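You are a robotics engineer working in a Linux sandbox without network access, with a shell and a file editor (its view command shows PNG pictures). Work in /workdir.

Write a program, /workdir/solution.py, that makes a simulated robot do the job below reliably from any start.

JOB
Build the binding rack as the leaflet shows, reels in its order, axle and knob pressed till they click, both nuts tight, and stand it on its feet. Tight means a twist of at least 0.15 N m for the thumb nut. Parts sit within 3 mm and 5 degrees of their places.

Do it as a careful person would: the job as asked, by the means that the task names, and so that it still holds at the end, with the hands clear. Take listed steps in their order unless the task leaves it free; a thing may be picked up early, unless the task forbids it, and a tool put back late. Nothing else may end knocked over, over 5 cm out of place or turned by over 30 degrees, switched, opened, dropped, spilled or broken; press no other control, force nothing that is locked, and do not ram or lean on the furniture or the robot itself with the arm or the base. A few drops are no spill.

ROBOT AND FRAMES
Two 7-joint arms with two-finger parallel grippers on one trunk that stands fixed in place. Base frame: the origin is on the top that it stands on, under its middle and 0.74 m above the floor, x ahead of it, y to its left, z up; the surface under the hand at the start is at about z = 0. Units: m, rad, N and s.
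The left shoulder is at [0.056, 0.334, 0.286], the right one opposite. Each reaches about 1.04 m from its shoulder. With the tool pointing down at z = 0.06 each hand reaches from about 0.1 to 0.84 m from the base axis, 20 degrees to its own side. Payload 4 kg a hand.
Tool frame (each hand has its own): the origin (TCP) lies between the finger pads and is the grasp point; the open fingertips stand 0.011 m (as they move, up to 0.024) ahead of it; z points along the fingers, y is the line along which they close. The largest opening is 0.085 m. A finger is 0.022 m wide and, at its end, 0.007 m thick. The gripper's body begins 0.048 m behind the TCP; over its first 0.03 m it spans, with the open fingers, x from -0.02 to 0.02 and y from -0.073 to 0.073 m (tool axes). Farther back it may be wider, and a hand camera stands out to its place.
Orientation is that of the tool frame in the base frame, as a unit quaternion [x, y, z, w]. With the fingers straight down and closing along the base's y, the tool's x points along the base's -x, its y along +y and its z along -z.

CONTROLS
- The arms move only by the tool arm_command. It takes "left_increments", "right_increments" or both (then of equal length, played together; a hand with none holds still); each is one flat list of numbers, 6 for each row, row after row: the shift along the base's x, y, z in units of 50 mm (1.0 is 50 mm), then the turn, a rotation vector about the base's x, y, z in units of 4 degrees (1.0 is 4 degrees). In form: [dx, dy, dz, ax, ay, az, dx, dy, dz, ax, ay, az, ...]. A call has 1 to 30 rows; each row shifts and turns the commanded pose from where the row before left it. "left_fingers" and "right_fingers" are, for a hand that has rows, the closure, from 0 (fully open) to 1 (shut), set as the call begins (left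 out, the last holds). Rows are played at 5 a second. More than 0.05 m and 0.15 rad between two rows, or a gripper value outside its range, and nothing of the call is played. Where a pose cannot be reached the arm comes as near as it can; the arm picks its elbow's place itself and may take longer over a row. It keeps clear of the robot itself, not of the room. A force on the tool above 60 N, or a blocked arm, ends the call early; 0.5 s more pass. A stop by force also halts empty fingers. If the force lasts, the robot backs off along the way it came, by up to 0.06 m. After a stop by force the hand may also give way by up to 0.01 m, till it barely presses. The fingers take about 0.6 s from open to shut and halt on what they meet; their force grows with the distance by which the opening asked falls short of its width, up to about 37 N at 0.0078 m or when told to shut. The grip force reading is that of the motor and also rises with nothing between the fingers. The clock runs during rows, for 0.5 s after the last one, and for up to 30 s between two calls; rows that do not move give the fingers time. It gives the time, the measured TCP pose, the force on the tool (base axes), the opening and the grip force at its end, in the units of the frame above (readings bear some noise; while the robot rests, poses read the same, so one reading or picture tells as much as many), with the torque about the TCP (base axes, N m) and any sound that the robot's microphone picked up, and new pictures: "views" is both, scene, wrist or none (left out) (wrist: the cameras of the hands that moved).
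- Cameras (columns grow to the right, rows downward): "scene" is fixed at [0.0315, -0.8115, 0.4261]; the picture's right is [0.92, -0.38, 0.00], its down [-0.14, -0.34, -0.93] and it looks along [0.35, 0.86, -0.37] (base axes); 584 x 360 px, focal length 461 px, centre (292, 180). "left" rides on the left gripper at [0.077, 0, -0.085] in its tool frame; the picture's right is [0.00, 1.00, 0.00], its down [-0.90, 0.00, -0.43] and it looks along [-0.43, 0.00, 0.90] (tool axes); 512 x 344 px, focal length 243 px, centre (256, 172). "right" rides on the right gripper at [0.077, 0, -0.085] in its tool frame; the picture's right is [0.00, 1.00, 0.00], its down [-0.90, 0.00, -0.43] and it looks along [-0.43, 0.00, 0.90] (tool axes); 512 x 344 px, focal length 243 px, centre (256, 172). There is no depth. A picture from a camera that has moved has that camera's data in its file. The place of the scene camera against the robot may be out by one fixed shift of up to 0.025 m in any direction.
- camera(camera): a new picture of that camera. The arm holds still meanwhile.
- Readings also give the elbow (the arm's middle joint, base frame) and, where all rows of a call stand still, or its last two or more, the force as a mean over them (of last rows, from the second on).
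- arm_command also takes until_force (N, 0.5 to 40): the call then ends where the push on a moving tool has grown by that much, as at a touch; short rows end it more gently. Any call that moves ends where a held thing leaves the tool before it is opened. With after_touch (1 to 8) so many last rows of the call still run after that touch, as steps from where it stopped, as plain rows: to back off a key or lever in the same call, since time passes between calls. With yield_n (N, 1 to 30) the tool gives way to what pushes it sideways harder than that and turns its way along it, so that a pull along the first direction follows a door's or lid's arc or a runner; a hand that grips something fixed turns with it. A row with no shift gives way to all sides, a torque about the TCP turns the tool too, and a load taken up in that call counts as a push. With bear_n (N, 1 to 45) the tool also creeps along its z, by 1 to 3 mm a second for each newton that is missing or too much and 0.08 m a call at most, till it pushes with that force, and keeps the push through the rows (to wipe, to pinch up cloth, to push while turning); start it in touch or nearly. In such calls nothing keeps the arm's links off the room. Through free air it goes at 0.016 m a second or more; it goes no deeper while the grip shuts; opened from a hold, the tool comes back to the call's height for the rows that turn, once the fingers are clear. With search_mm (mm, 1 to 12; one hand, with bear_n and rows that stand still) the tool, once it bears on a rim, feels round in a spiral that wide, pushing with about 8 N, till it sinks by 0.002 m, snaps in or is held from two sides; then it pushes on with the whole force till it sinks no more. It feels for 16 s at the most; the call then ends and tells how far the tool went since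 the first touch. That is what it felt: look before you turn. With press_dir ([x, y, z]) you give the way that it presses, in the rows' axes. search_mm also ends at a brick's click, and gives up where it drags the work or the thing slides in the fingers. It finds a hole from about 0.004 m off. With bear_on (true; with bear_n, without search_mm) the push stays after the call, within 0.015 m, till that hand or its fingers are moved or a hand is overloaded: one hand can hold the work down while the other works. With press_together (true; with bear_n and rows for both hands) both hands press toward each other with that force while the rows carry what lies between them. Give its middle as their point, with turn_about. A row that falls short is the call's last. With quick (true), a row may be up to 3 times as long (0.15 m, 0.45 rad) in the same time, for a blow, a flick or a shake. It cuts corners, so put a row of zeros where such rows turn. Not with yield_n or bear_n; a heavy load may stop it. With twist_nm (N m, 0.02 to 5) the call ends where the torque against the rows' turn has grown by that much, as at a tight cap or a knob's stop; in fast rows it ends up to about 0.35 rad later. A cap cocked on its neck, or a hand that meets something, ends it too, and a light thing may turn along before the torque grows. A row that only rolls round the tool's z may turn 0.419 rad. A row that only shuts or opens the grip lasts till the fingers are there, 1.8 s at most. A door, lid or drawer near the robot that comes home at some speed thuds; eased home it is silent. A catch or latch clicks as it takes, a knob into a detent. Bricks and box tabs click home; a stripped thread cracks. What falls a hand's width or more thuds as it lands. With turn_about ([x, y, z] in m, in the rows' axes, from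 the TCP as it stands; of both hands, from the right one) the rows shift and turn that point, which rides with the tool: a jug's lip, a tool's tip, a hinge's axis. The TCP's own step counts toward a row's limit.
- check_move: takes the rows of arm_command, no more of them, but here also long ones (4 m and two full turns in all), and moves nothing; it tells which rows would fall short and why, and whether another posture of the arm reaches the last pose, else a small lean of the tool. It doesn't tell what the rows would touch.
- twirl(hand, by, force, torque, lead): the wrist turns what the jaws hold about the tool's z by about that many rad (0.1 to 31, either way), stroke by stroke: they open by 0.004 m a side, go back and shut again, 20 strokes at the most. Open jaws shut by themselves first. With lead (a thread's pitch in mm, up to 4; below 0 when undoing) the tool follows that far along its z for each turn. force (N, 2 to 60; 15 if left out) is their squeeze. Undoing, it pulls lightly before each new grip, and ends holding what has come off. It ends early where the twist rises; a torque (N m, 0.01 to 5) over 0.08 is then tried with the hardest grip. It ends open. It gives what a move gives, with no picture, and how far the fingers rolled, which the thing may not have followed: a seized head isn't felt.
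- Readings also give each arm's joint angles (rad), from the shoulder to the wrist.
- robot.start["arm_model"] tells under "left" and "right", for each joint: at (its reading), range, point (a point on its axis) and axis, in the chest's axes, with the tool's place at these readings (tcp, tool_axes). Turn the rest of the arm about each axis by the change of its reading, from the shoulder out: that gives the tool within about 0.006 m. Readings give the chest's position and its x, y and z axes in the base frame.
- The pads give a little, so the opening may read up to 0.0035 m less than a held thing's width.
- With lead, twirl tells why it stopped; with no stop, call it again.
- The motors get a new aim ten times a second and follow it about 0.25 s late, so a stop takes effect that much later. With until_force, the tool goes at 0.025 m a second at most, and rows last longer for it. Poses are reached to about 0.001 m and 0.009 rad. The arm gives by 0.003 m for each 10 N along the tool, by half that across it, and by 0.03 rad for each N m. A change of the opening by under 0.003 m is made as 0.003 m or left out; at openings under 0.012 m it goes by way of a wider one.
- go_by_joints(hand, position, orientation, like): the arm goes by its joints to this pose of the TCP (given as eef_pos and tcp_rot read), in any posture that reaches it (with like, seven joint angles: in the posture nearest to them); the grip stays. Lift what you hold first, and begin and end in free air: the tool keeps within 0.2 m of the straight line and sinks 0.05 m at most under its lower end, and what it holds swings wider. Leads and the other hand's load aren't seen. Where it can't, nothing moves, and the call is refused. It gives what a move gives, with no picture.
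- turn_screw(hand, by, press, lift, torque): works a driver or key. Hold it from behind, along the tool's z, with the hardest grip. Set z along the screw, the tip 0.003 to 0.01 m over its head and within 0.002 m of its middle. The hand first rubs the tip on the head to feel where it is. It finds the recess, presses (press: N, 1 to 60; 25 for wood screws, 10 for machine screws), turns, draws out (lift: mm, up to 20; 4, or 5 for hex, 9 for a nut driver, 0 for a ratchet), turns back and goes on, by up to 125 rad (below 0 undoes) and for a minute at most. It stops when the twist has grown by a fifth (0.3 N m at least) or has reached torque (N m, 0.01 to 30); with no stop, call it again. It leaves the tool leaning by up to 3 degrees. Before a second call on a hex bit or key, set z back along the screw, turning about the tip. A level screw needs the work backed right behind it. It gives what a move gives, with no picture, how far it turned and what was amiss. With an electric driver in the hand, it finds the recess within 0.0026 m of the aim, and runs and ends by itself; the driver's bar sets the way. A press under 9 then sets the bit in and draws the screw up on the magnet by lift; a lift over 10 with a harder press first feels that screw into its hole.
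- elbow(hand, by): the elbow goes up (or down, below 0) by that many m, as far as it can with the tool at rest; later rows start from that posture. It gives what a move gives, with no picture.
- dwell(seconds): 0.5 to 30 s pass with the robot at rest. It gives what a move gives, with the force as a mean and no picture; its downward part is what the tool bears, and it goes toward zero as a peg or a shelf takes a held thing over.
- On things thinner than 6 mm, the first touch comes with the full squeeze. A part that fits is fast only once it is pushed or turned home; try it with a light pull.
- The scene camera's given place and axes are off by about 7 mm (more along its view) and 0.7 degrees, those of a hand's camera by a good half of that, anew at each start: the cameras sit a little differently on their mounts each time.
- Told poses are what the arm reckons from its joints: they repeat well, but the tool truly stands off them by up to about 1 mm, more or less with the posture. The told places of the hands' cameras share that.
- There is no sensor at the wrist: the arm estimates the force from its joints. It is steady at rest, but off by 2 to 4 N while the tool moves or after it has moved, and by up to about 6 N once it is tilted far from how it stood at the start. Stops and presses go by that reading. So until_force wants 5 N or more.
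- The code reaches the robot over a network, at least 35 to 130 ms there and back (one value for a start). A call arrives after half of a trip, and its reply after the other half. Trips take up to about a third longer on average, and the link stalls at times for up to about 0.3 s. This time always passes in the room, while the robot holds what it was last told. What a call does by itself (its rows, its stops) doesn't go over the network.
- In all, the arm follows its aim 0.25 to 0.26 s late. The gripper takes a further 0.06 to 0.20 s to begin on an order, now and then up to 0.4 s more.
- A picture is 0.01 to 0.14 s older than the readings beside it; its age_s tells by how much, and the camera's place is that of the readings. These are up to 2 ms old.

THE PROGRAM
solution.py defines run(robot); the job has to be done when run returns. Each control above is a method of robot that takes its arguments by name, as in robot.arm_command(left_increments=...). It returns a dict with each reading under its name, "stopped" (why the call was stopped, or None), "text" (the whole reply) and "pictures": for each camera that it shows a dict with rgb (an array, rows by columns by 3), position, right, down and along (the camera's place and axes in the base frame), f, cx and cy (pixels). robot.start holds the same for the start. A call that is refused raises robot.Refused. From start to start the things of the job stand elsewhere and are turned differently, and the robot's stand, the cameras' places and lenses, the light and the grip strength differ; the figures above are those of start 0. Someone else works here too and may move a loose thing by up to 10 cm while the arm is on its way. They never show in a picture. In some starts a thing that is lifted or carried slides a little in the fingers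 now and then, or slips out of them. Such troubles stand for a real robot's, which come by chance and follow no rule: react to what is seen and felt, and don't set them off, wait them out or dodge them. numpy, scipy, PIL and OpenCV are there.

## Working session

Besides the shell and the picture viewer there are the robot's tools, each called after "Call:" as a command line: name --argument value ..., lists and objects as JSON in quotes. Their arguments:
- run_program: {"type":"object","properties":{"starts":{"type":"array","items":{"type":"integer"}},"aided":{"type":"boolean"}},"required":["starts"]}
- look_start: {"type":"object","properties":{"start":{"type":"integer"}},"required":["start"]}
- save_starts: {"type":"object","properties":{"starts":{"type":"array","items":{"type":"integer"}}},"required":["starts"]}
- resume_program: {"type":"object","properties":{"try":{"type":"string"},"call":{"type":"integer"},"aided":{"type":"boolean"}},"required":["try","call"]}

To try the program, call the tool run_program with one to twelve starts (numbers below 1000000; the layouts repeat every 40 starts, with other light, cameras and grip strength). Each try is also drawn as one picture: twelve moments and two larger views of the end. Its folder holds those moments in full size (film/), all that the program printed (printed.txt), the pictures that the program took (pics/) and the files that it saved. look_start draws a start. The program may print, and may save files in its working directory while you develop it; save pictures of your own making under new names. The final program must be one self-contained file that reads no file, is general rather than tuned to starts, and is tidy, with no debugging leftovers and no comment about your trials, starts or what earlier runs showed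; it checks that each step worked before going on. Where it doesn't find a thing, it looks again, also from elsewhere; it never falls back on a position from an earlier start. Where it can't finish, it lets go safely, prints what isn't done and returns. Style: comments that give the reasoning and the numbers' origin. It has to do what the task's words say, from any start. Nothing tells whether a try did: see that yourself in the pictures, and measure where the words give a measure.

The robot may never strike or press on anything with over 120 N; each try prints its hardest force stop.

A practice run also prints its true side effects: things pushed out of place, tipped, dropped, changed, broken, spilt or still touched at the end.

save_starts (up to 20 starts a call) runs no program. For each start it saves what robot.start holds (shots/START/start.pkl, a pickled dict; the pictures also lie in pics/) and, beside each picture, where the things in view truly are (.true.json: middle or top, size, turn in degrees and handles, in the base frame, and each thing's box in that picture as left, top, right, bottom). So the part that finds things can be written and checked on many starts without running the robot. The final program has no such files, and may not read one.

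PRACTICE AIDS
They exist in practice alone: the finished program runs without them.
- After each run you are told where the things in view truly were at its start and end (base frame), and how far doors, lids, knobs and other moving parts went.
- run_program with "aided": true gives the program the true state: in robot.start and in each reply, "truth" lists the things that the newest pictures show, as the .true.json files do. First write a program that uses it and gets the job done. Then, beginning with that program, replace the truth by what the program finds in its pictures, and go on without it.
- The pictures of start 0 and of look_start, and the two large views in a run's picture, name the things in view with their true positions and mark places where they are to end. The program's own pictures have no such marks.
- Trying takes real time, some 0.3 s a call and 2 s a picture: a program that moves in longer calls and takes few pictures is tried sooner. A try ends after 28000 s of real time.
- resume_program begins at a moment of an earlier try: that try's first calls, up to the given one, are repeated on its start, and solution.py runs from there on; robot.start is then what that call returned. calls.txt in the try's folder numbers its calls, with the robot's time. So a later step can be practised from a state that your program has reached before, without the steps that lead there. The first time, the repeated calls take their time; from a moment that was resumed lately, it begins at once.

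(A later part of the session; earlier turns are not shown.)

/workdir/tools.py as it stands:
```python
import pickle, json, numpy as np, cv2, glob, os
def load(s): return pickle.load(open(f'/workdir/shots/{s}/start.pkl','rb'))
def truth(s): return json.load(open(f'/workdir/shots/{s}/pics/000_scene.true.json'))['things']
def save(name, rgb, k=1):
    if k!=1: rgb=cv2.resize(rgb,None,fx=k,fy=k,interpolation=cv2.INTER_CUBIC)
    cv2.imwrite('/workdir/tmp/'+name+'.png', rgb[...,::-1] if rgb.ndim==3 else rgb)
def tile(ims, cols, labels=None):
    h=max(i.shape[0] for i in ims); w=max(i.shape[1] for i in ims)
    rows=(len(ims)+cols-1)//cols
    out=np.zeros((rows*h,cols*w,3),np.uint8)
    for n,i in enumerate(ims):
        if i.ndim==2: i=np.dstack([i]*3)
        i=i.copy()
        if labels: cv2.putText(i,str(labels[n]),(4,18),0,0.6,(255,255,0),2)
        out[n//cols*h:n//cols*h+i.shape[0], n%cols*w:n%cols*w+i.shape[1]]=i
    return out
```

View /workdir/tmp/sc0.png

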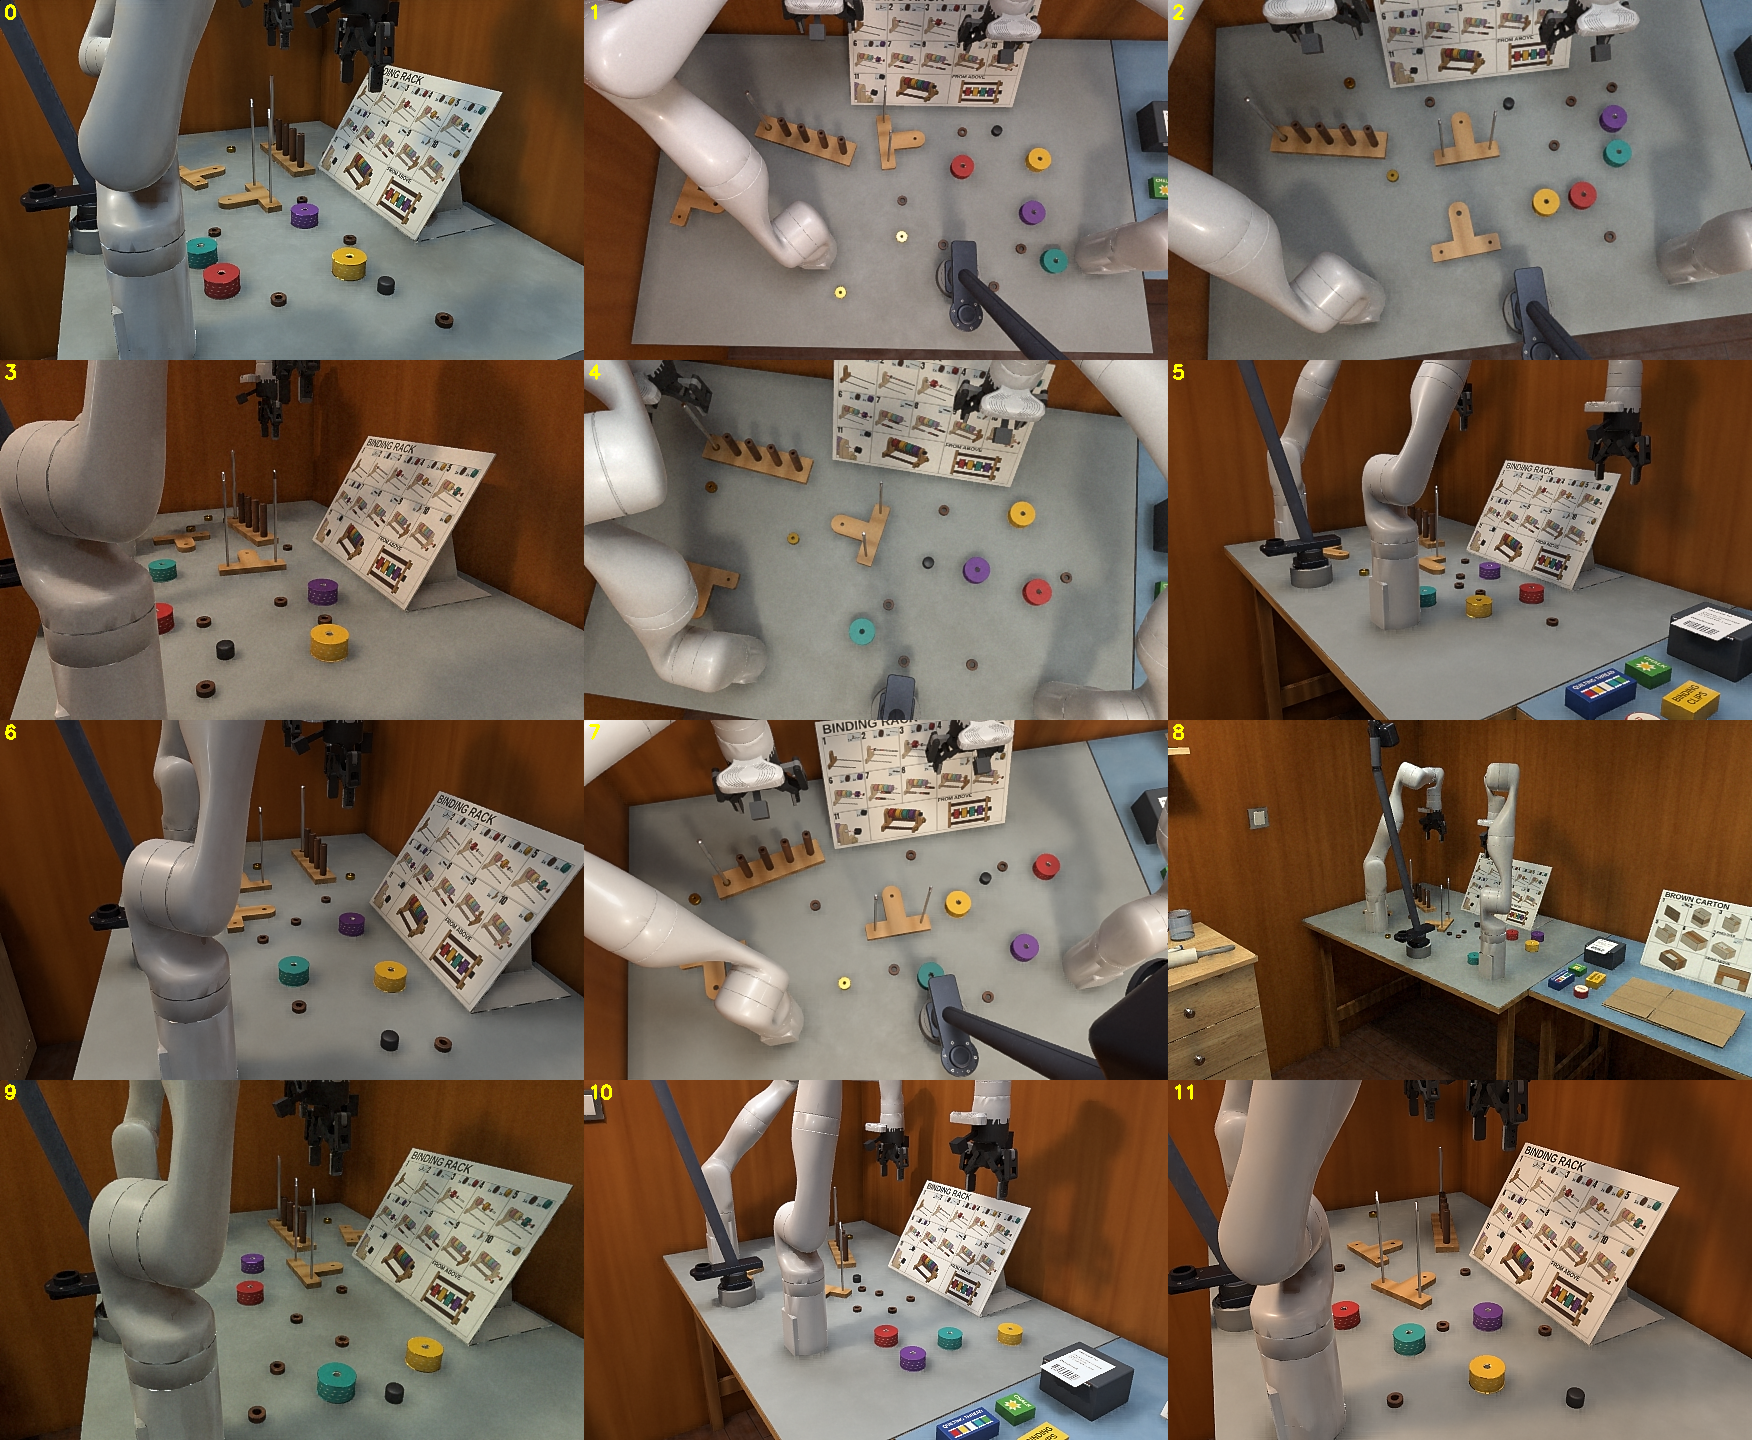

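View /workdir/tmp/sc12.png

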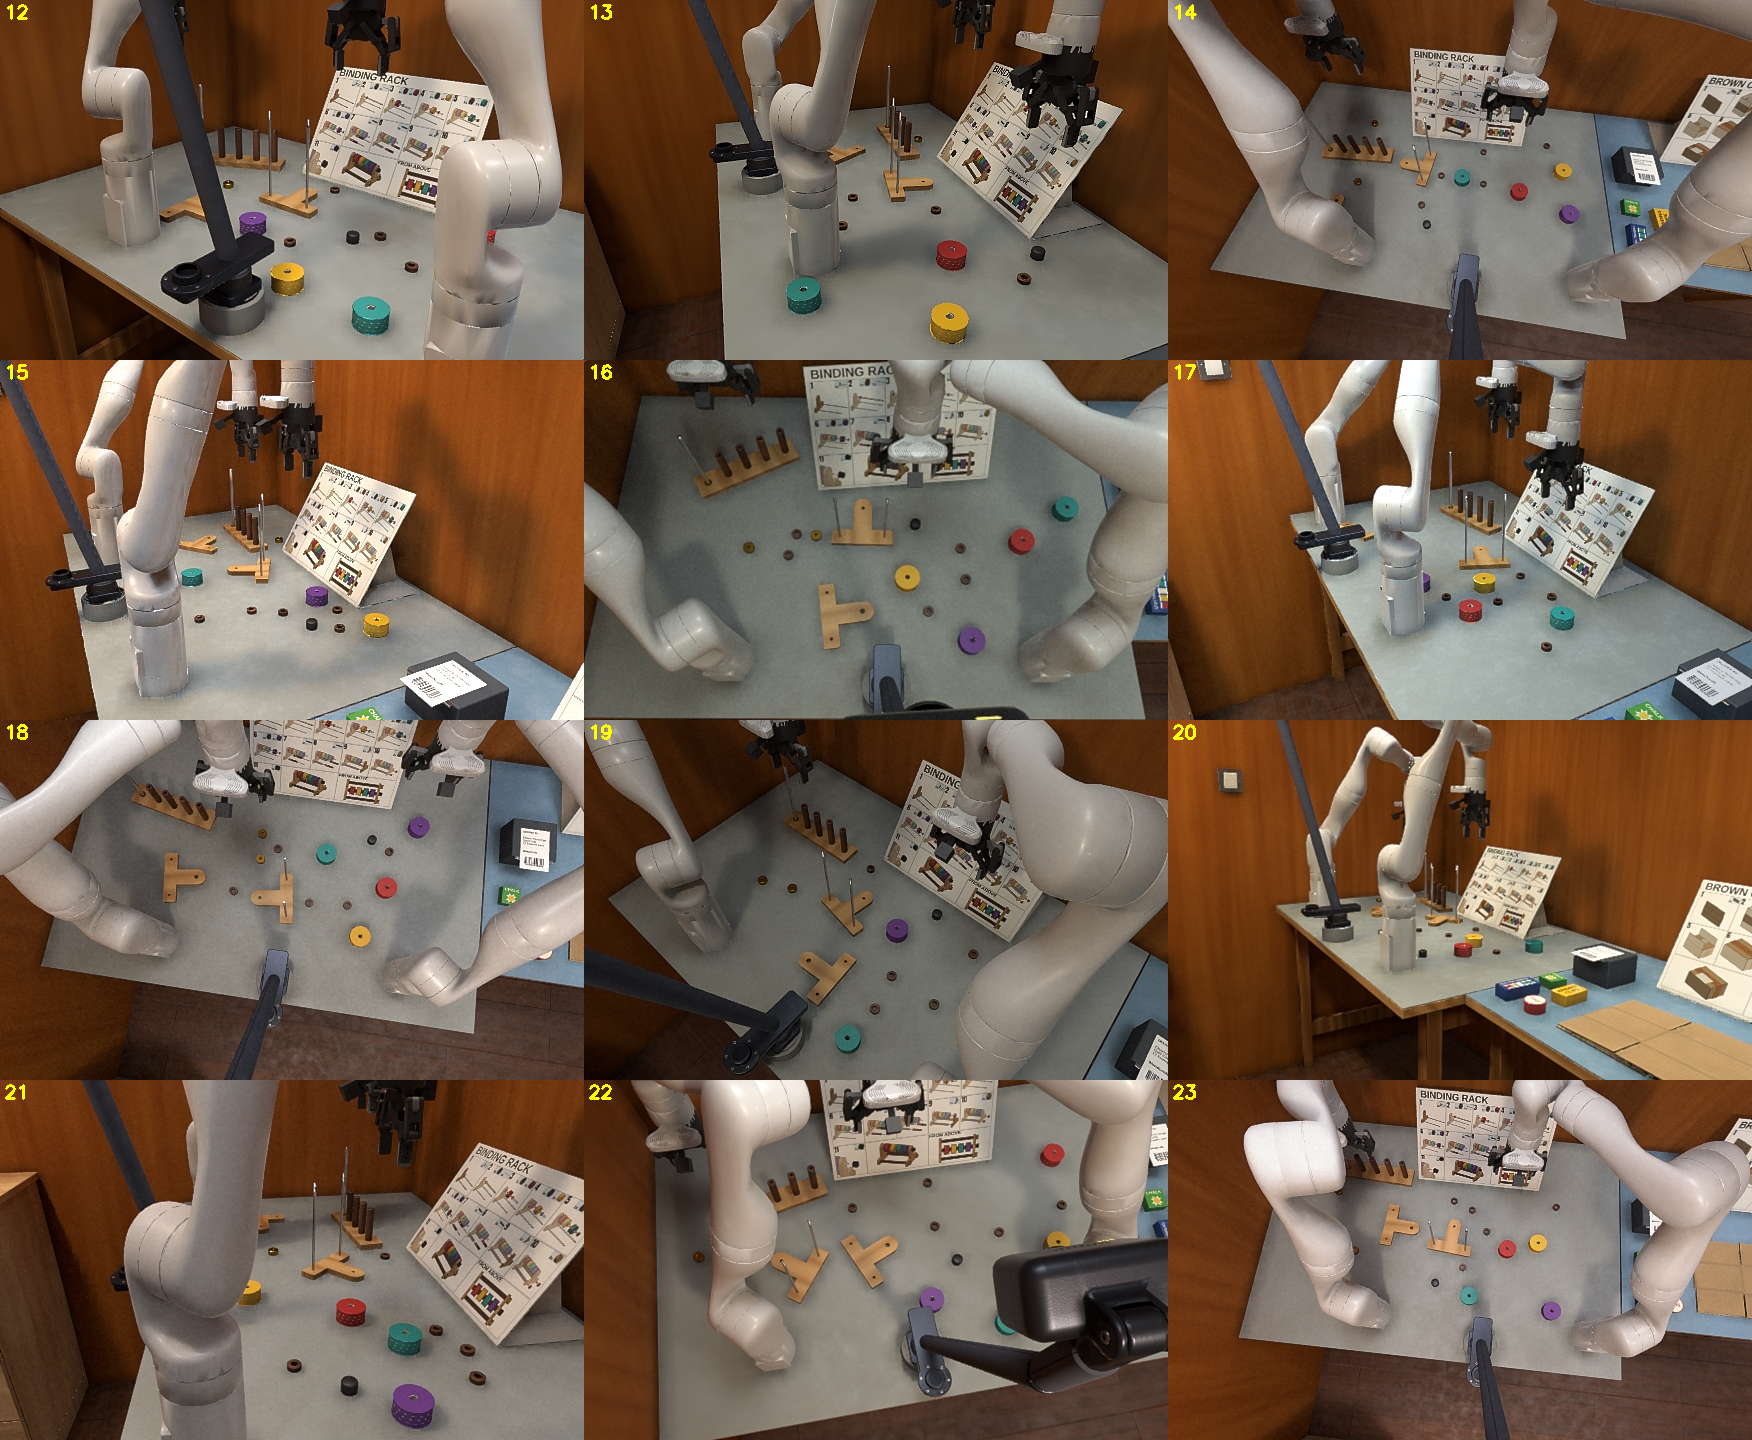

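```bash
cd /workdir; mkdir -p exp; cat > exp/base.py <<'E'
import numpy as np, cv2, pickle, time
from scipy.spatial.transform import Rotation as Rot
np.set_printoptions(precision=4, suppress=True, linewidth=160)
def unit(v): v=np.asarray(v,float); return v/np.linalg.norm(v)
def rz(a): return Rot.from_rotvec([0,0,a]).as_matrix()
def ry(a): return Rot.from_rotvec([0,a,0]).as_matrix()
def rx(a): return Rot.from_rotvec([a,0,0]).as_matrix()
DOWN=np.diag([-1.,1,-1])
D=np.radians
class B:
    def __init__(s,robot):
        s.r=robot; s.last=robot.start; s.n=0; s.log=[]
    def pose(s,h): return np.array(s.last[h+'_eef_pos']), Rot.from_quat(s.last[h+'_tcp_rot']).as_matrix()
    def call(s,name,**k):
        o=getattr(s.r,name)(**k)
        if 'left_eef_pos' in o: s.last=o
        return o
    def show(s,h,tag=''):
        o=s.last
        print(tag,'t',o['t'],h,o[h+'_eef_pos'],o[h+'_tcp_rot'],'F',o[h+'_ft_force'],'T',o[h+'_torque'],'w',o[h+'_gripper_width'],o[h+'_gripper_force'],'q',o[h+'_joint angles'],o['stopped'])
    def go(s,h,p,R=None,f=None,step=0.04,astep=0.12,hold=0,**k):
        p0,R0=s.pose(h)
        if R is None: R=R0
        d=np.asarray(p,float)-p0; w=Rot.from_matrix(R@R0.T).as_rotvec()
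        n=int(max(1,np.ceil(np.linalg.norm(d)/step),np.ceil(np.linalg.norm(w)/astep)))
        rows=[list(np.r_[d/n/0.05,w/n/D(4)])]*n+[[0.]*6]*hold
        for i in range(0,len(rows),30):
            kk=dict(k); kk[h+'_increments']=[float(x) for r in rows[i:i+30] for x in r]
            if f is not None: kk[h+'_fingers']=f
            o=s.call('arm_command',**kk)
            if o['stopped']: print('STOP',o['stopped']); break
        return o
    def pic(s,h,tag=''):
        o=s.call('camera',camera=h); p=o['pictures'][h]
        s.log.append(dict(tag=tag,cam=h,pic=p,read={k:v for k,v in s.last.items() if k!='pictures'},truth=o.get('truth')))
        pickle.dump(s.log,open('log.pkl','wb'))
        return p
    def lookat(s,h,target,dist,R,tag=''):
        al=R@np.array([-0.43,0,0.903]); cam=np.asarray(target)-al*dist
        s.go(h,cam-R@np.array([0.077,0,-0.085]),R); s.show(h,tag); return s.pic(h,tag)
E
cat > exp/e1.py <<'E'
def run(robot):
    b=B(robot)
    print(robot.start.get('truth'))
    b.go('left',[0.4,0.45,0.4])
    o=b.go('right',[0.36,-0.1,0.38]); print(o['text'])
    R=ry(D(-10))@DOWN
    b.lookat('right',[0.62,-0.09,0.12],0.36,R,'all')
    o=robot.camera(camera='right'); print(o.keys(), o['text'])
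    R=ry(D(-25))@DOWN
    for x,z in ((0.67,0.21),(0.63,0.14),(0.58,0.07)):
        for y in (0.0,-0.09,-0.18):
            b.lookat('right',[x,y,z],0.19,R,'leaf')
    b.go('right',[0.36,-0.1,0.38])
E
cat exp/base.py exp/e1.py > solution.py
python3 -c "
from tools import *
d=load(0)
def ray(p,u,v): return p['along']+p['right']*(u-p['cx'])/p['f']+p['down']*(v-p['cy'])/p['f']
def onz(p,u,v,z): r=ray(p,u,v); return p['position']+r*(z-p['position'][2])/r[2]
p=d['pictures']['right']; print(onz(p,220,171,0),onz(p,472,171,0))
s=d['pictures']['scene']; print(onz(s,417,240,0), onz(s,319,168,0))
r=ray(s,502,92); print([s['position']+r*t for t in (0.8,0.85,0.9,0.95)])
"
```

```text
[ 0.5336562  -0.22138176  0.        ] [0.53262994 0.20990812 0.        ]
[ 0.5416633  -0.19200252  0.        ] [0.54063225 0.23462362 0.        ]
[array([ 0.67289155, -0.2105421 ,  0.27291302]), array([ 0.71297852, -0.17298223,  0.26333884]), array([ 0.75306549, -0.13542236,  0.25376465]), array([ 0.79315246, -0.09786249,  0.24419047])]
```

```bash
cd /workdir; cat > exp/e1.py <<'E'
def run(robot):
    b=B(robot)
    b.go('left',[0.4,0.5,0.4])
    o=b.go('right',[0.40,0.0,0.40]); print(o['text'])
    R=ry(D(-10))@DOWN
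    b.lookat('right',[0.60,0.01,0.13],0.38,R,'all')
    o=robot.camera(camera='right'); print(o.keys(), o['text'])
    R=ry(D(-22))@DOWN
    for x,z in ((0.655,0.22),(0.615,0.15),(0.57,0.07)):
        for y in (0.13,0.01,-0.11):
            b.lookat('right',[x,y,z],0.185,R,'leaf')
    b.go('right',[0.42,-0.1,0.38])
E
cat exp/base.py exp/e1.py > solution.py
```

```text
(no output)
```

Call:
run_program --starts '[0]' --aided true

```text
start 0: the program ran to its end; ended at 25 s after 24 calls; force stops 0; side effects: none; picture: runs/004_start0/film.png
truly, at the start (base frame, m): rack frame middle [0.291, 0.066, 0.107], turned 92.0 degrees; spacer ring middle [0.42, -0.174, 0.005], turned 16.0 degrees; binding reel middle [0.168, -0.228, 0.015], turned 67.0 degrees; spacer ring middle [0.197, -0.053, 0.005], turned 90.0 degrees; binding reel middle [0.371, -0.259, 0.015], turned -16.0 degrees; spacer ring middle [0.431, -0.421, 0.005], turned 173.0 degrees; binding reel middle [0.155, -0.135, 0.015], turned 23.0 degrees; spacer ring middle [0.408, 0.02, 0.005], turned -145.0 degrees; binding reel middle [0.374, -0.071, 0.015], turned 26.0 degrees; spacer ring middle [0.236, -0.292, 0.005], turned -77.0 degrees; rail sleeve middle [0.474, 0.337, 0.06], turned -89.0 degrees; rail sleeve middle [0.475, 0.287, 0.06], turned -89.0 degrees; rail sleeve middle [0.475, 0.237, 0.06], turned -89.0 degrees; rail sleeve middle [0.476, 0.187, 0.06], turned -89.0 degrees; end cheek middle [0.241, 0.253, 0.007], turned -74.0 degrees; reel axle middle [0.473, 0.39, 0.11], turned -89.0 degrees
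truly, at the end (base frame, m): rack frame middle [0.291, 0.066, 0.107], turned 92.0 degrees; spacer ring middle [0.42, -0.174, 0.005], turned 16.0 degrees; binding reel middle [0.168, -0.228, 0.015], turned 67.0 degrees; spacer ring middle [0.197, -0.053, 0.005], turned 90.0 degrees; binding reel middle [0.371, -0.259, 0.015], turned -16.0 degrees; spacer ring middle [0.431, -0.421, 0.005], turned 173.0 degrees; binding reel middle [0.155, -0.135, 0.015], turned 23.0 degrees; spacer ring middle [0.408, 0.02, 0.005], turned -145.0 degrees; binding reel middle [0.374, -0.071, 0.015], turned 26.0 degrees; spacer ring middle [0.236, -0.292, 0.005], turned -77.0 degrees; rail sleeve middle [0.474, 0.337, 0.06], turned -89.0 degrees; rail sleeve middle [0.475, 0.287, 0.06], turned -89.0 degrees; rail sleeve middle [0.475, 0.237, 0.06], turned -89.0 degrees; rail sleeve middle [0.476, 0.187, 0.06], turned -89.0 degrees; end cheek middle [0.241, 0.253, 0.007], turned -74.0 degrees; reel axle middle [0.473, 0.39, 0.11], turned -89.0 degrees
h: 0.0851
left_gripper_force: 0.0
left_joint angles: [-1.353, 0.569, -1.614, 1.361, 0.581, 1.77, 2.998]
left_elbow: [0.0961, 0.548, 0.644]
right_eef_pos: [0.4001, -0.0005, 0.4001]
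right_tcp_rot: [0.0, 1.0, -0.001, 0.0]
right_ft_force: [1.0, -0.2, -0.5]
right_torque: [-0.1, 0.07, -0.04]
right_gripper_width: 0.0851
right_gripper_force: 0.1
right_joint angles: [0.365, 0.487, -0.77, 1.045, 0.339, 1.724, 2.122]
right_elbow: [0.243, -0.2679, 0.6601]
right joints allow a turn about the tool's z of: [5.585, -1.396]
chest position: [-0.0, -0.0, 0.2858]
chest axes: [[1.0, 0.0, 0.0], [0.0, 1.0, 0.0], [0.0, 0.0, 1.0]]
all t 4.5 right [0.4695, 0.0101, 0.3698] [-0.001, 0.996, 0.002, 0.085] F [0.0, -0.4, 1.9] T [-0.03, 0.01, 0.12] w 0.0851 0.0 q [0.38, 0.525, -0.721, 1.091, 0.482, 1.543, 2.138] None
dict_keys(['stopped', 'text', 'taken', 'truth', 'pictures']) taken
leaf t 6.5 right [0.6226, 0.1295, 0.2949] [0.002, 0.982, -0.003, 0.19] F [0.3, 0.4, 0.7] T [0.06, -0.13, 0.1] w 0.0851 0.0 q [0.672, 0.946, -0.546, 0.541, 0.752, 1.494, 2.203] None
leaf t 7.7 right [0.6212, 0.0102, 0.295] [-0.002, 0.981, 0.004, 0.195] F [1.1, 2.2, -0.4] T [-0.19, 0.07, -0.07] w 0.0851 0.0 q [0.368, 0.696, -0.6, 1.077, 0.691, 1.223, 2.18] None
leaf t 9.2 right [0.6223, -0.1094, 0.2962] [0.001, 0.981, -0.001, 0.192] F [-0.2, 1.2, 0.6] T [-0.16, 0.02, -0.02] w 0.0851 0.0 q [0.087, 0.557, -0.646, 1.326, 0.62, 1.089, 2.314] None
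leaf t 12.0 right [0.5829, 0.1289, 0.2246] [0.0, 0.982, -0.002, 0.19] F [0.1, -0.7, -0.3] T [0.14, -0.1, 0.01] w 0.0851 0.2 q [0.637, 0.873, -0.527, 0.942, 0.754, 1.241, 1.993] None
leaf t 14.0 right [0.581, 0.0121, 0.2232] [0.001, 0.982, -0.001, 0.188] F [0.5, -0.5, 0.7] T [0.29, 0.03, 0.09] w 0.0851 0.0 q [0.375, 0.688, -0.592, 1.333, 0.749, 1.049, 1.998] None
leaf t 15.5 right [0.5816, -0.1103, 0.2261] [0.0, 0.982, 0.002, 0.191] F [0.8, 1.3, 0.4] T [-0.02, 0.18, 0.03] w 0.0851 0.1 q [0.08, 0.541, -0.637, 1.599, 0.703, 0.874, 2.143] None
leaf t 18.3 right [0.5381, 0.1287, 0.1463] [0.001, 0.981, 0.001, 0.192] F [0.0, 0.2, 0.3] T [0.01, -0.04, 0.02] w 0.0851 0.1 q [0.654, 0.871, -0.506, 1.223, 0.834, 1.033, 1.768] None
leaf t 20.5 right [0.5365, 0.0111, 0.1441] [-0.002, 0.982, 0.0, 0.191] F [0.2, -1.0, -0.3] T [0.24, -0.05, 0.21] w 0.0851 0.1 q [0.445, 0.7, -0.51, 1.587, 0.86, 0.829, 1.766] None
leaf t 22.0 right [0.5364, -0.1102, 0.145] [-0.003, 0.982, 0.0, 0.191] F [0.8, -0.1, 1.2] T [0.15, 0.06, 0.04] w 0.0851 0.0 q [0.185, 0.562, -0.518, 1.85, 0.878, 0.639, 1.871] None
```

```bash
cd /workdir; ls runs/004_start0 runs/004_start0/pics | head -50; cat runs/004_start0/calls.txt | cut -c1-200 | head -5; python3 -c "
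from tools import *
L=pickle.load(open('runs/004_start0/log.pkl','rb'))
save('a',L[0]['pic']['rgb'][::-1,::-1],2)
save('b',tile([cv2.resize(l['pic']['rgb'][::-1,::-1],None,fx=1.3,fy=1.3,interpolation=cv2.INTER_CUBIC) for l in L[1:]],3))
"
```

```text
runs/004_start0:
calls.txt
film
film.png
log.pkl
pics
printed.txt
solution.py

runs/004_start0/pics:
000_left.json
000_left.png
000_right.json
000_right.png
000_scene.json
000_scene.png
004_right.json
004_right.png
005_right.json
005_right.png
008_right.json
008_right.png
010_right.json
010_right.png
012_right.json
012_right.png
015_right.json
015_right.png
017_right.json
017_right.png
019_right.json
019_right.png
022_right.json
022_right.png
024_right.json
024_right.png
026_right.json
026_right.png
1 1.9 s arm_command
2 3.5 s arm_command
3 4.5 s arm_command
4 4.6 s camera
5 4.7 s camera
```

View /workdir/tmp/b.png

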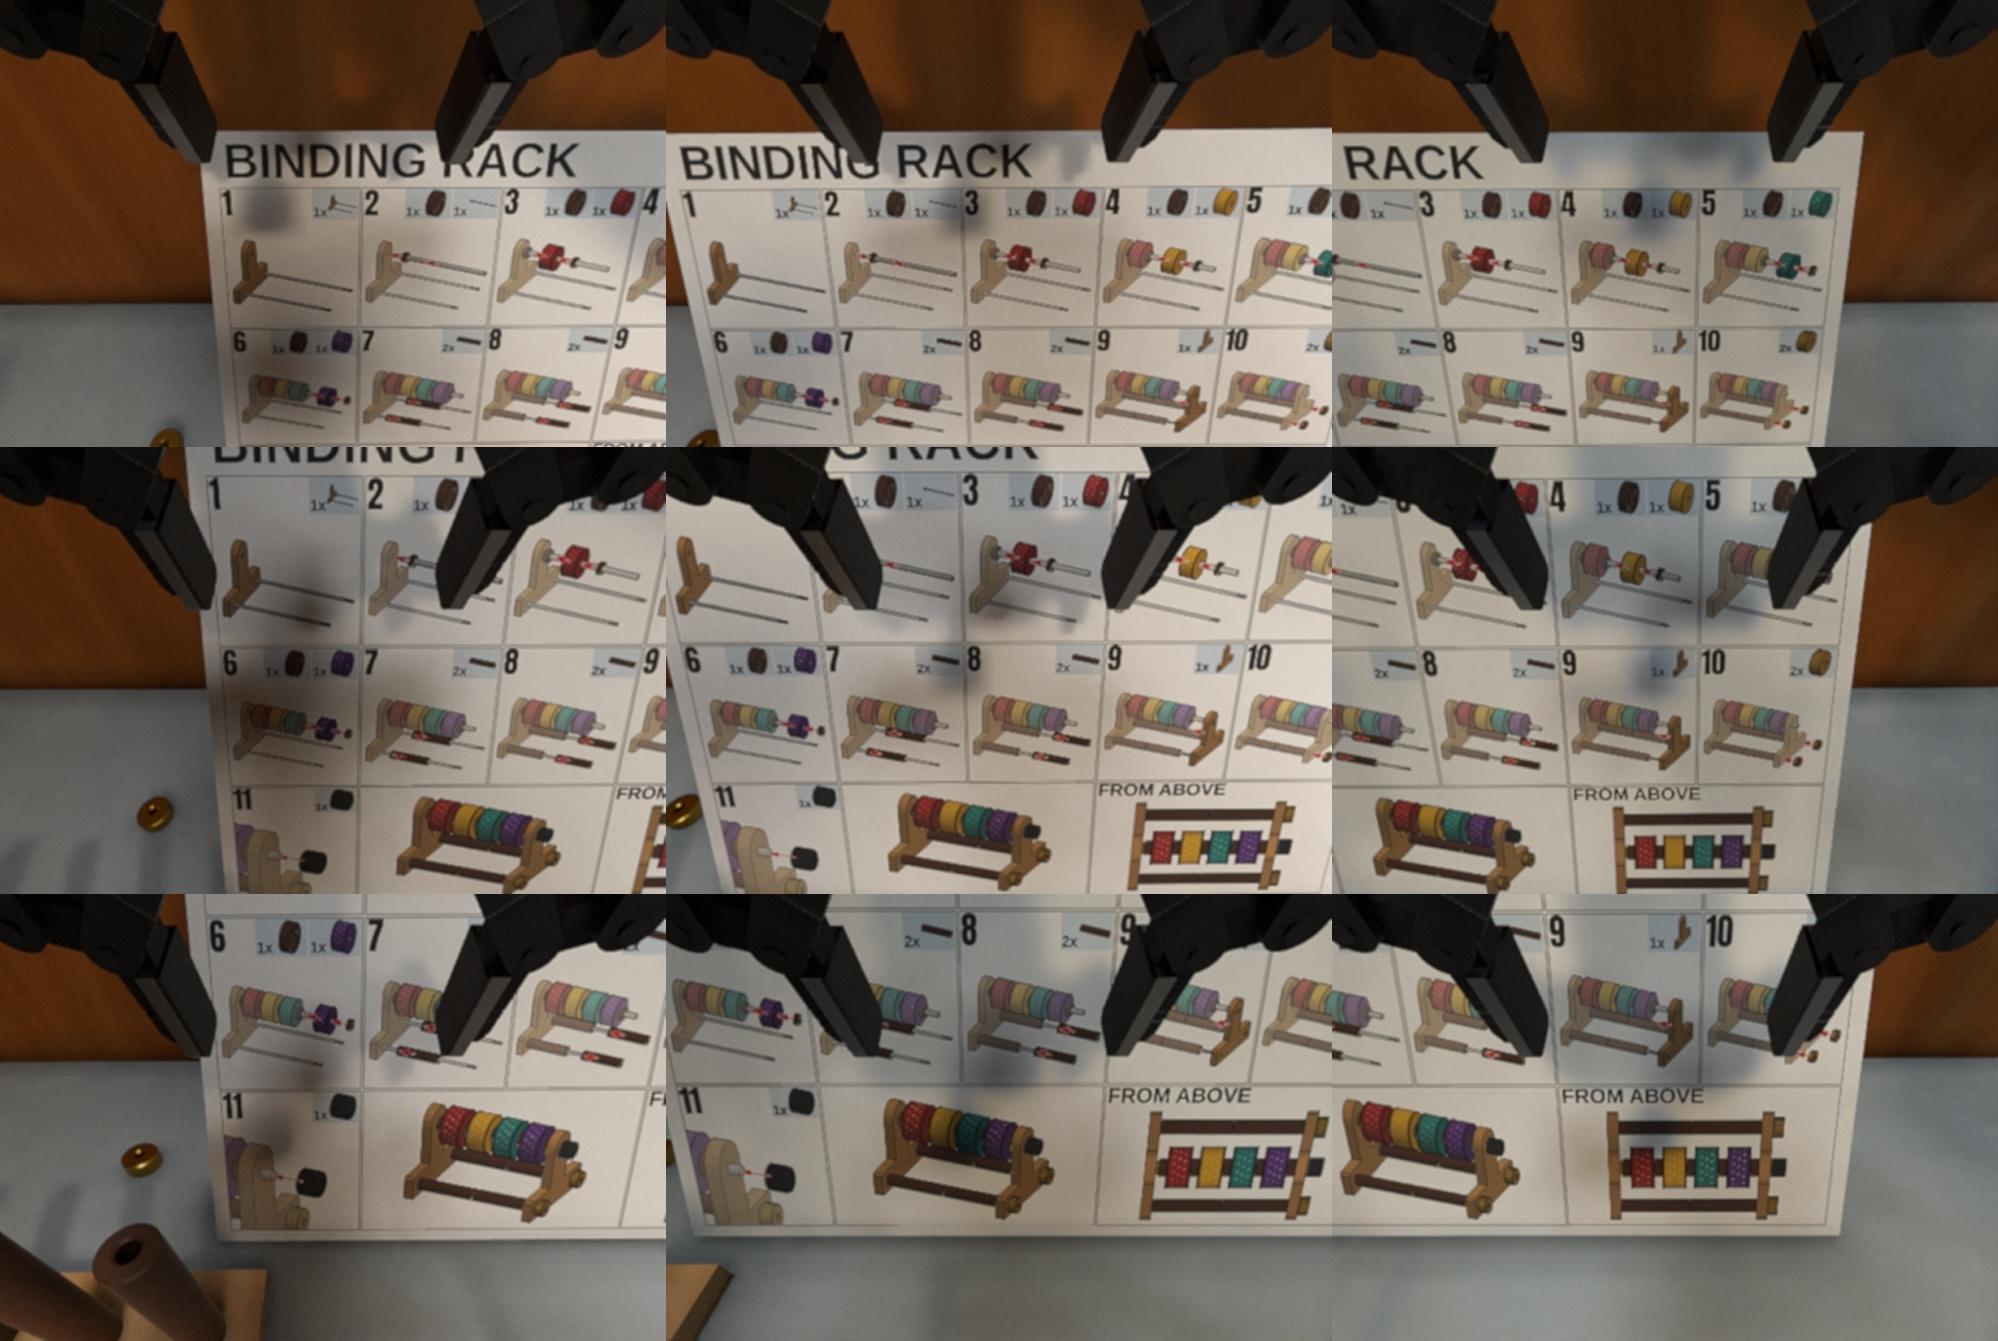

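```bash
cd /workdir; cat > exp/e2.py <<'E'
def run(robot):
    b=B(robot)
    b.go('right',[0.40,-0.45,0.40])
    h='left'
    V=ry(D(25.5))@DOWN   # camera straight down
    b.go(h,[0.45,0.12,0.38])
    b.lookat(h,[0.655,0.09,0.20],0.15,ry(D(-32))@DOWN,'step2')
    b.go(h,[0.42,0.12,0.38],DOWN)
    b.lookat(h,[0.291,0.066,0.014],0.36,V,'frame top')
    b.lookat(h,[0.291,0.066,0.215],0.16,DOWN,'rod tops')
    b.go(h,[0.26,0.26,0.3],DOWN)
    b.lookat(h,[0.241,0.253,0.014],0.17,V,'cheek')
    b.go(h,[0.30,0.30,0.3],DOWN)
    b.go(h,[0.47,0.39,0.3],DOWN)
    b.lookat(h,[0.473,0.39,0.217],0.125,DOWN,'axle top')
    b.go(h,[0.40,0.5,0.3],DOWN)
    b.lookat(h,[0.47,0.40,0.10],0.22,rz(D(-30))@ry(D(-40))@DOWN,'axle side')
    b.go(h,[0.35,0.45,0.3],DOWN)
    b.lookat(h,[0.375,0.44,0.01],0.14,DOWN,'nut')
    b.go(h,[0.35,0.45,0.35],DOWN)
    b.go(h,[0.475,0.26,0.35],DOWN)
    b.lookat(h,[0.475,0.26,0.103],0.14,DOWN,'sleeves')
    b.go(h,[0.475,0.26,0.35],DOWN)
    b.go(h,[0.40,-0.10,0.35],DOWN)
    b.lookat(h,[0.40,-0.12,0.02],0.16,DOWN,'reel')
    b.lookat(h,[0.40,-0.07,0.03],0.14,V,'reel top')
    b.go(h,[0.40,-0.10,0.35],DOWN)
    b.go(h,[0.40,0.35,0.35],DOWN)
    h='right'
    b.lookat(h,[0.40,-0.33,0.01],0.14,DOWN,'knob')
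    b.go(h,[0.3,-0.2,0.3],DOWN)
    b.lookat(h,[0.291,0.066,0.11],0.25,rz(D(90))@ry(D(-45))@DOWN,'frame side')
E
cat exp/base.py exp/e2.py > solution.py
```

```text
(no output)
```

Call:
run_program --starts '[0]' --aided true

```text
start 0: the program ran to its end; ended at 59 s after 39 calls; force stops 0; side effects: none; picture: runs/005_start0/film.png
truly, at the start (base frame, m): rack frame middle [0.291, 0.066, 0.107], turned 92.0 degrees; spacer ring middle [0.42, -0.174, 0.005], turned 16.0 degrees; binding reel middle [0.168, -0.228, 0.015], turned 67.0 degrees; spacer ring middle [0.197, -0.053, 0.005], turned 90.0 degrees; binding reel middle [0.371, -0.259, 0.015], turned -16.0 degrees; spacer ring middle [0.431, -0.421, 0.005], turned 173.0 degrees; binding reel middle [0.155, -0.135, 0.015], turned 23.0 degrees; spacer ring middle [0.408, 0.02, 0.005], turned -145.0 degrees; binding reel middle [0.374, -0.071, 0.015], turned 26.0 degrees; spacer ring middle [0.236, -0.292, 0.005], turned -77.0 degrees; rail sleeve middle [0.474, 0.337, 0.06], turned -89.0 degrees; rail sleeve middle [0.475, 0.287, 0.06], turned -89.0 degrees; rail sleeve middle [0.475, 0.237, 0.06], turned -89.0 degrees; rail sleeve middle [0.476, 0.187, 0.06], turned -89.0 degrees; end cheek middle [0.241, 0.253, 0.007], turned -74.0 degrees; reel axle middle [0.473, 0.39, 0.11], turned -89.0 degrees
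truly, at the end (base frame, m): rack frame middle [0.291, 0.066, 0.107], turned 92.0 degrees; spacer ring middle [0.42, -0.174, 0.005], turned 16.0 degrees; binding reel middle [0.168, -0.228, 0.015], turned 67.0 degrees; spacer ring middle [0.197, -0.053, 0.005], turned 90.0 degrees; binding reel middle [0.371, -0.259, 0.015], turned -16.0 degrees; spacer ring middle [0.431, -0.421, 0.005], turned 173.0 degrees; binding reel middle [0.155, -0.135, 0.015], turned 23.0 degrees; spacer ring middle [0.408, 0.02, 0.005], turned -145.0 degrees; binding reel middle [0.374, -0.071, 0.015], turned 26.0 degrees; spacer ring middle [0.236, -0.292, 0.005], turned -77.0 degrees; rail sleeve middle [0.474, 0.337, 0.06], turned -89.0 degrees; rail sleeve middle [0.475, 0.287, 0.06], turned -89.0 degrees; rail sleeve middle [0.475, 0.237, 0.06], turned -89.0 degrees; rail sleeve middle [0.476, 0.187, 0.06], turned -89.0 degrees; end cheek middle [0.241, 0.253, 0.007], turned -74.0 degrees; reel axle middle [0.473, 0.39, 0.11], turned -89.0 degrees
 [-0.3, 0.17, 0.21] w 0.0851 0.0 q [-0.03, 0.724, -1.138, 1.48, 0.264, 1.559, 2.039] None
rod tops t 12.4 left [0.3002, 0.0659, 0.2736] [0.0, 1.0, -0.001, 0.0] F [0.4, 1.1, -1.1] T [-0.13, 0.17, -0.02] w 0.0851 0.0 q [-0.077, 0.374, -1.213, 1.773, 0.367, 1.25, 1.911] None
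cheek t 16.6 left [0.2739, 0.2524, 0.0739] [0.002, 0.974, 0.004, -0.225] F [1.7, 0.6, -0.5] T [-0.18, 0.28, 0.04] w 0.0851 0.0 q [-0.476, 0.918, -1.086, 2.115, 0.635, 1.075, 2.115] None
axle top t 21.3 left [0.4961, 0.3897, 0.2447] [0.0, 1.0, 0.003, 0.0] F [0.6, 1.9, 0.1] T [-0.32, 0.16, 0.03] w 0.0851 0.0 q [-0.881, 0.768, -1.386, 1.583, 0.764, 1.436, 2.578] None
STOP stopped in row 4 (left hand): the arm was blocked (upper arm on something outside); the commanded pose is now the measured one
STOP stopped in row 2 (left hand): the arm was blocked (upper arm on something outside); the commanded pose is now the measured one
axle side t 23.7 left [0.436, 0.455, 0.2825] [0.012, 1.0, 0.002, 0.012] F [0.2, 0.4, -1.0] T [0.01, 0.17, -0.06] w 0.0851 0.0 q [-1.211, 0.702, -1.56, 1.662, 0.717, 1.473, 2.754] stopped in row 2 (left hand): the arm was blocked (upper arm on something outside); the commanded pose is now the measured one
STOP stopped in row 3 (left hand): the arm was blocked; the commanded pose is now the measured one
nut t 26.9 left [0.3586, 0.4515, 0.2433] [-0.003, 1.0, 0.011, -0.003] F [0.0, 0.3, 0.5] T [-0.03, 0.03, 0.2] w 0.0851 0.1 q [-1.428, 0.614, -1.614, 1.936, 0.66, 1.314, 2.735] stopped in row 3 (left hand): the arm was blocked; the commanded pose is now the measured one
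sleeves t 32.5 left [0.4914, 0.2591, 0.1444] [0.002, 1.0, -0.001, -0.001] F [1.3, 0.8, 0.1] T [-0.1, 0.31, 0.06] w 0.0851 0.0 q [-0.52, 0.805, -1.15, 1.759, 0.808, 1.136, 2.253] None
reel t 40.4 left [0.4073, -0.12, 0.0798] [0.0, 1.0, 0.001, -0.002] F [0.5, 0.6, 0.4] T [-0.12, 0.19, 0.16] w 0.0851 0.1 q [0.476, 1.042, -0.934, 1.321, 0.841, 1.19, 1.67] None
reel top t 42.6 left [0.4329, -0.0704, 0.0601] [0.0, 0.975, -0.001, -0.221] F [2.4, 0.1, -0.2] T [-0.07, 0.39, -0.02] w 0.0851 0.1 q [0.319, 1.288, -1.051, 0.974, 0.625, 1.525, 2.047] None
knob t 52.7 right [0.4173, -0.3307, 0.0521] [-0.001, 1.0, 0.0, 0.0] F [0.1, 0.1, 0.9] T [-0.04, 0.06, -0.04] w 0.0851 0.0 q [-0.656, 0.808, -0.972, 2.117, 1.007, 0.785, 2.169] None
frame side t 58.6 right [0.2912, -0.0542, 0.1871] [-0.653, 0.654, 0.272, 0.268] F [0.9, -1.6, 0.1] T [0.21, 0.14, -0.03] w 0.0851 0.0 q [-0.695, 1.035, -1.658, 2.424, 1.304, 0.454, 2.916] None
```

```bash
cd /workdir; python3 -c "
from tools import *
L=pickle.load(open('runs/005_start0/log.pkl','rb'))
save('b',tile([cv2.resize(l['pic']['rgb'][::-1,::-1],None,fx=1.3,fy=1.3,interpolation=cv2.INTER_CUBIC) for l in L],3,[l['tag'] for l in L]))
for l in L: print(l['tag'],l['read']['left_elbow'])
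"
```

```text
step2 [0.3137, 0.339, 0.6211]
frame top [0.334, 0.347, 0.605]
rod tops [0.2069, 0.351, 0.6801]
cheek [0.35, 0.49, 0.546]
axle top [0.2349, 0.5589, 0.5929]
axle side [0.1429, 0.584, 0.6111]
nut [0.082, 0.5661, 0.633]
sleeves [0.3148, 0.4869, 0.582]
reel [0.3841, 0.172, 0.5021]
reel top [0.4449, 0.2121, 0.4092]
knob [0.1371, 0.5221, 0.6529]
frame side [0.1371, 0.5219, 0.6529]
```

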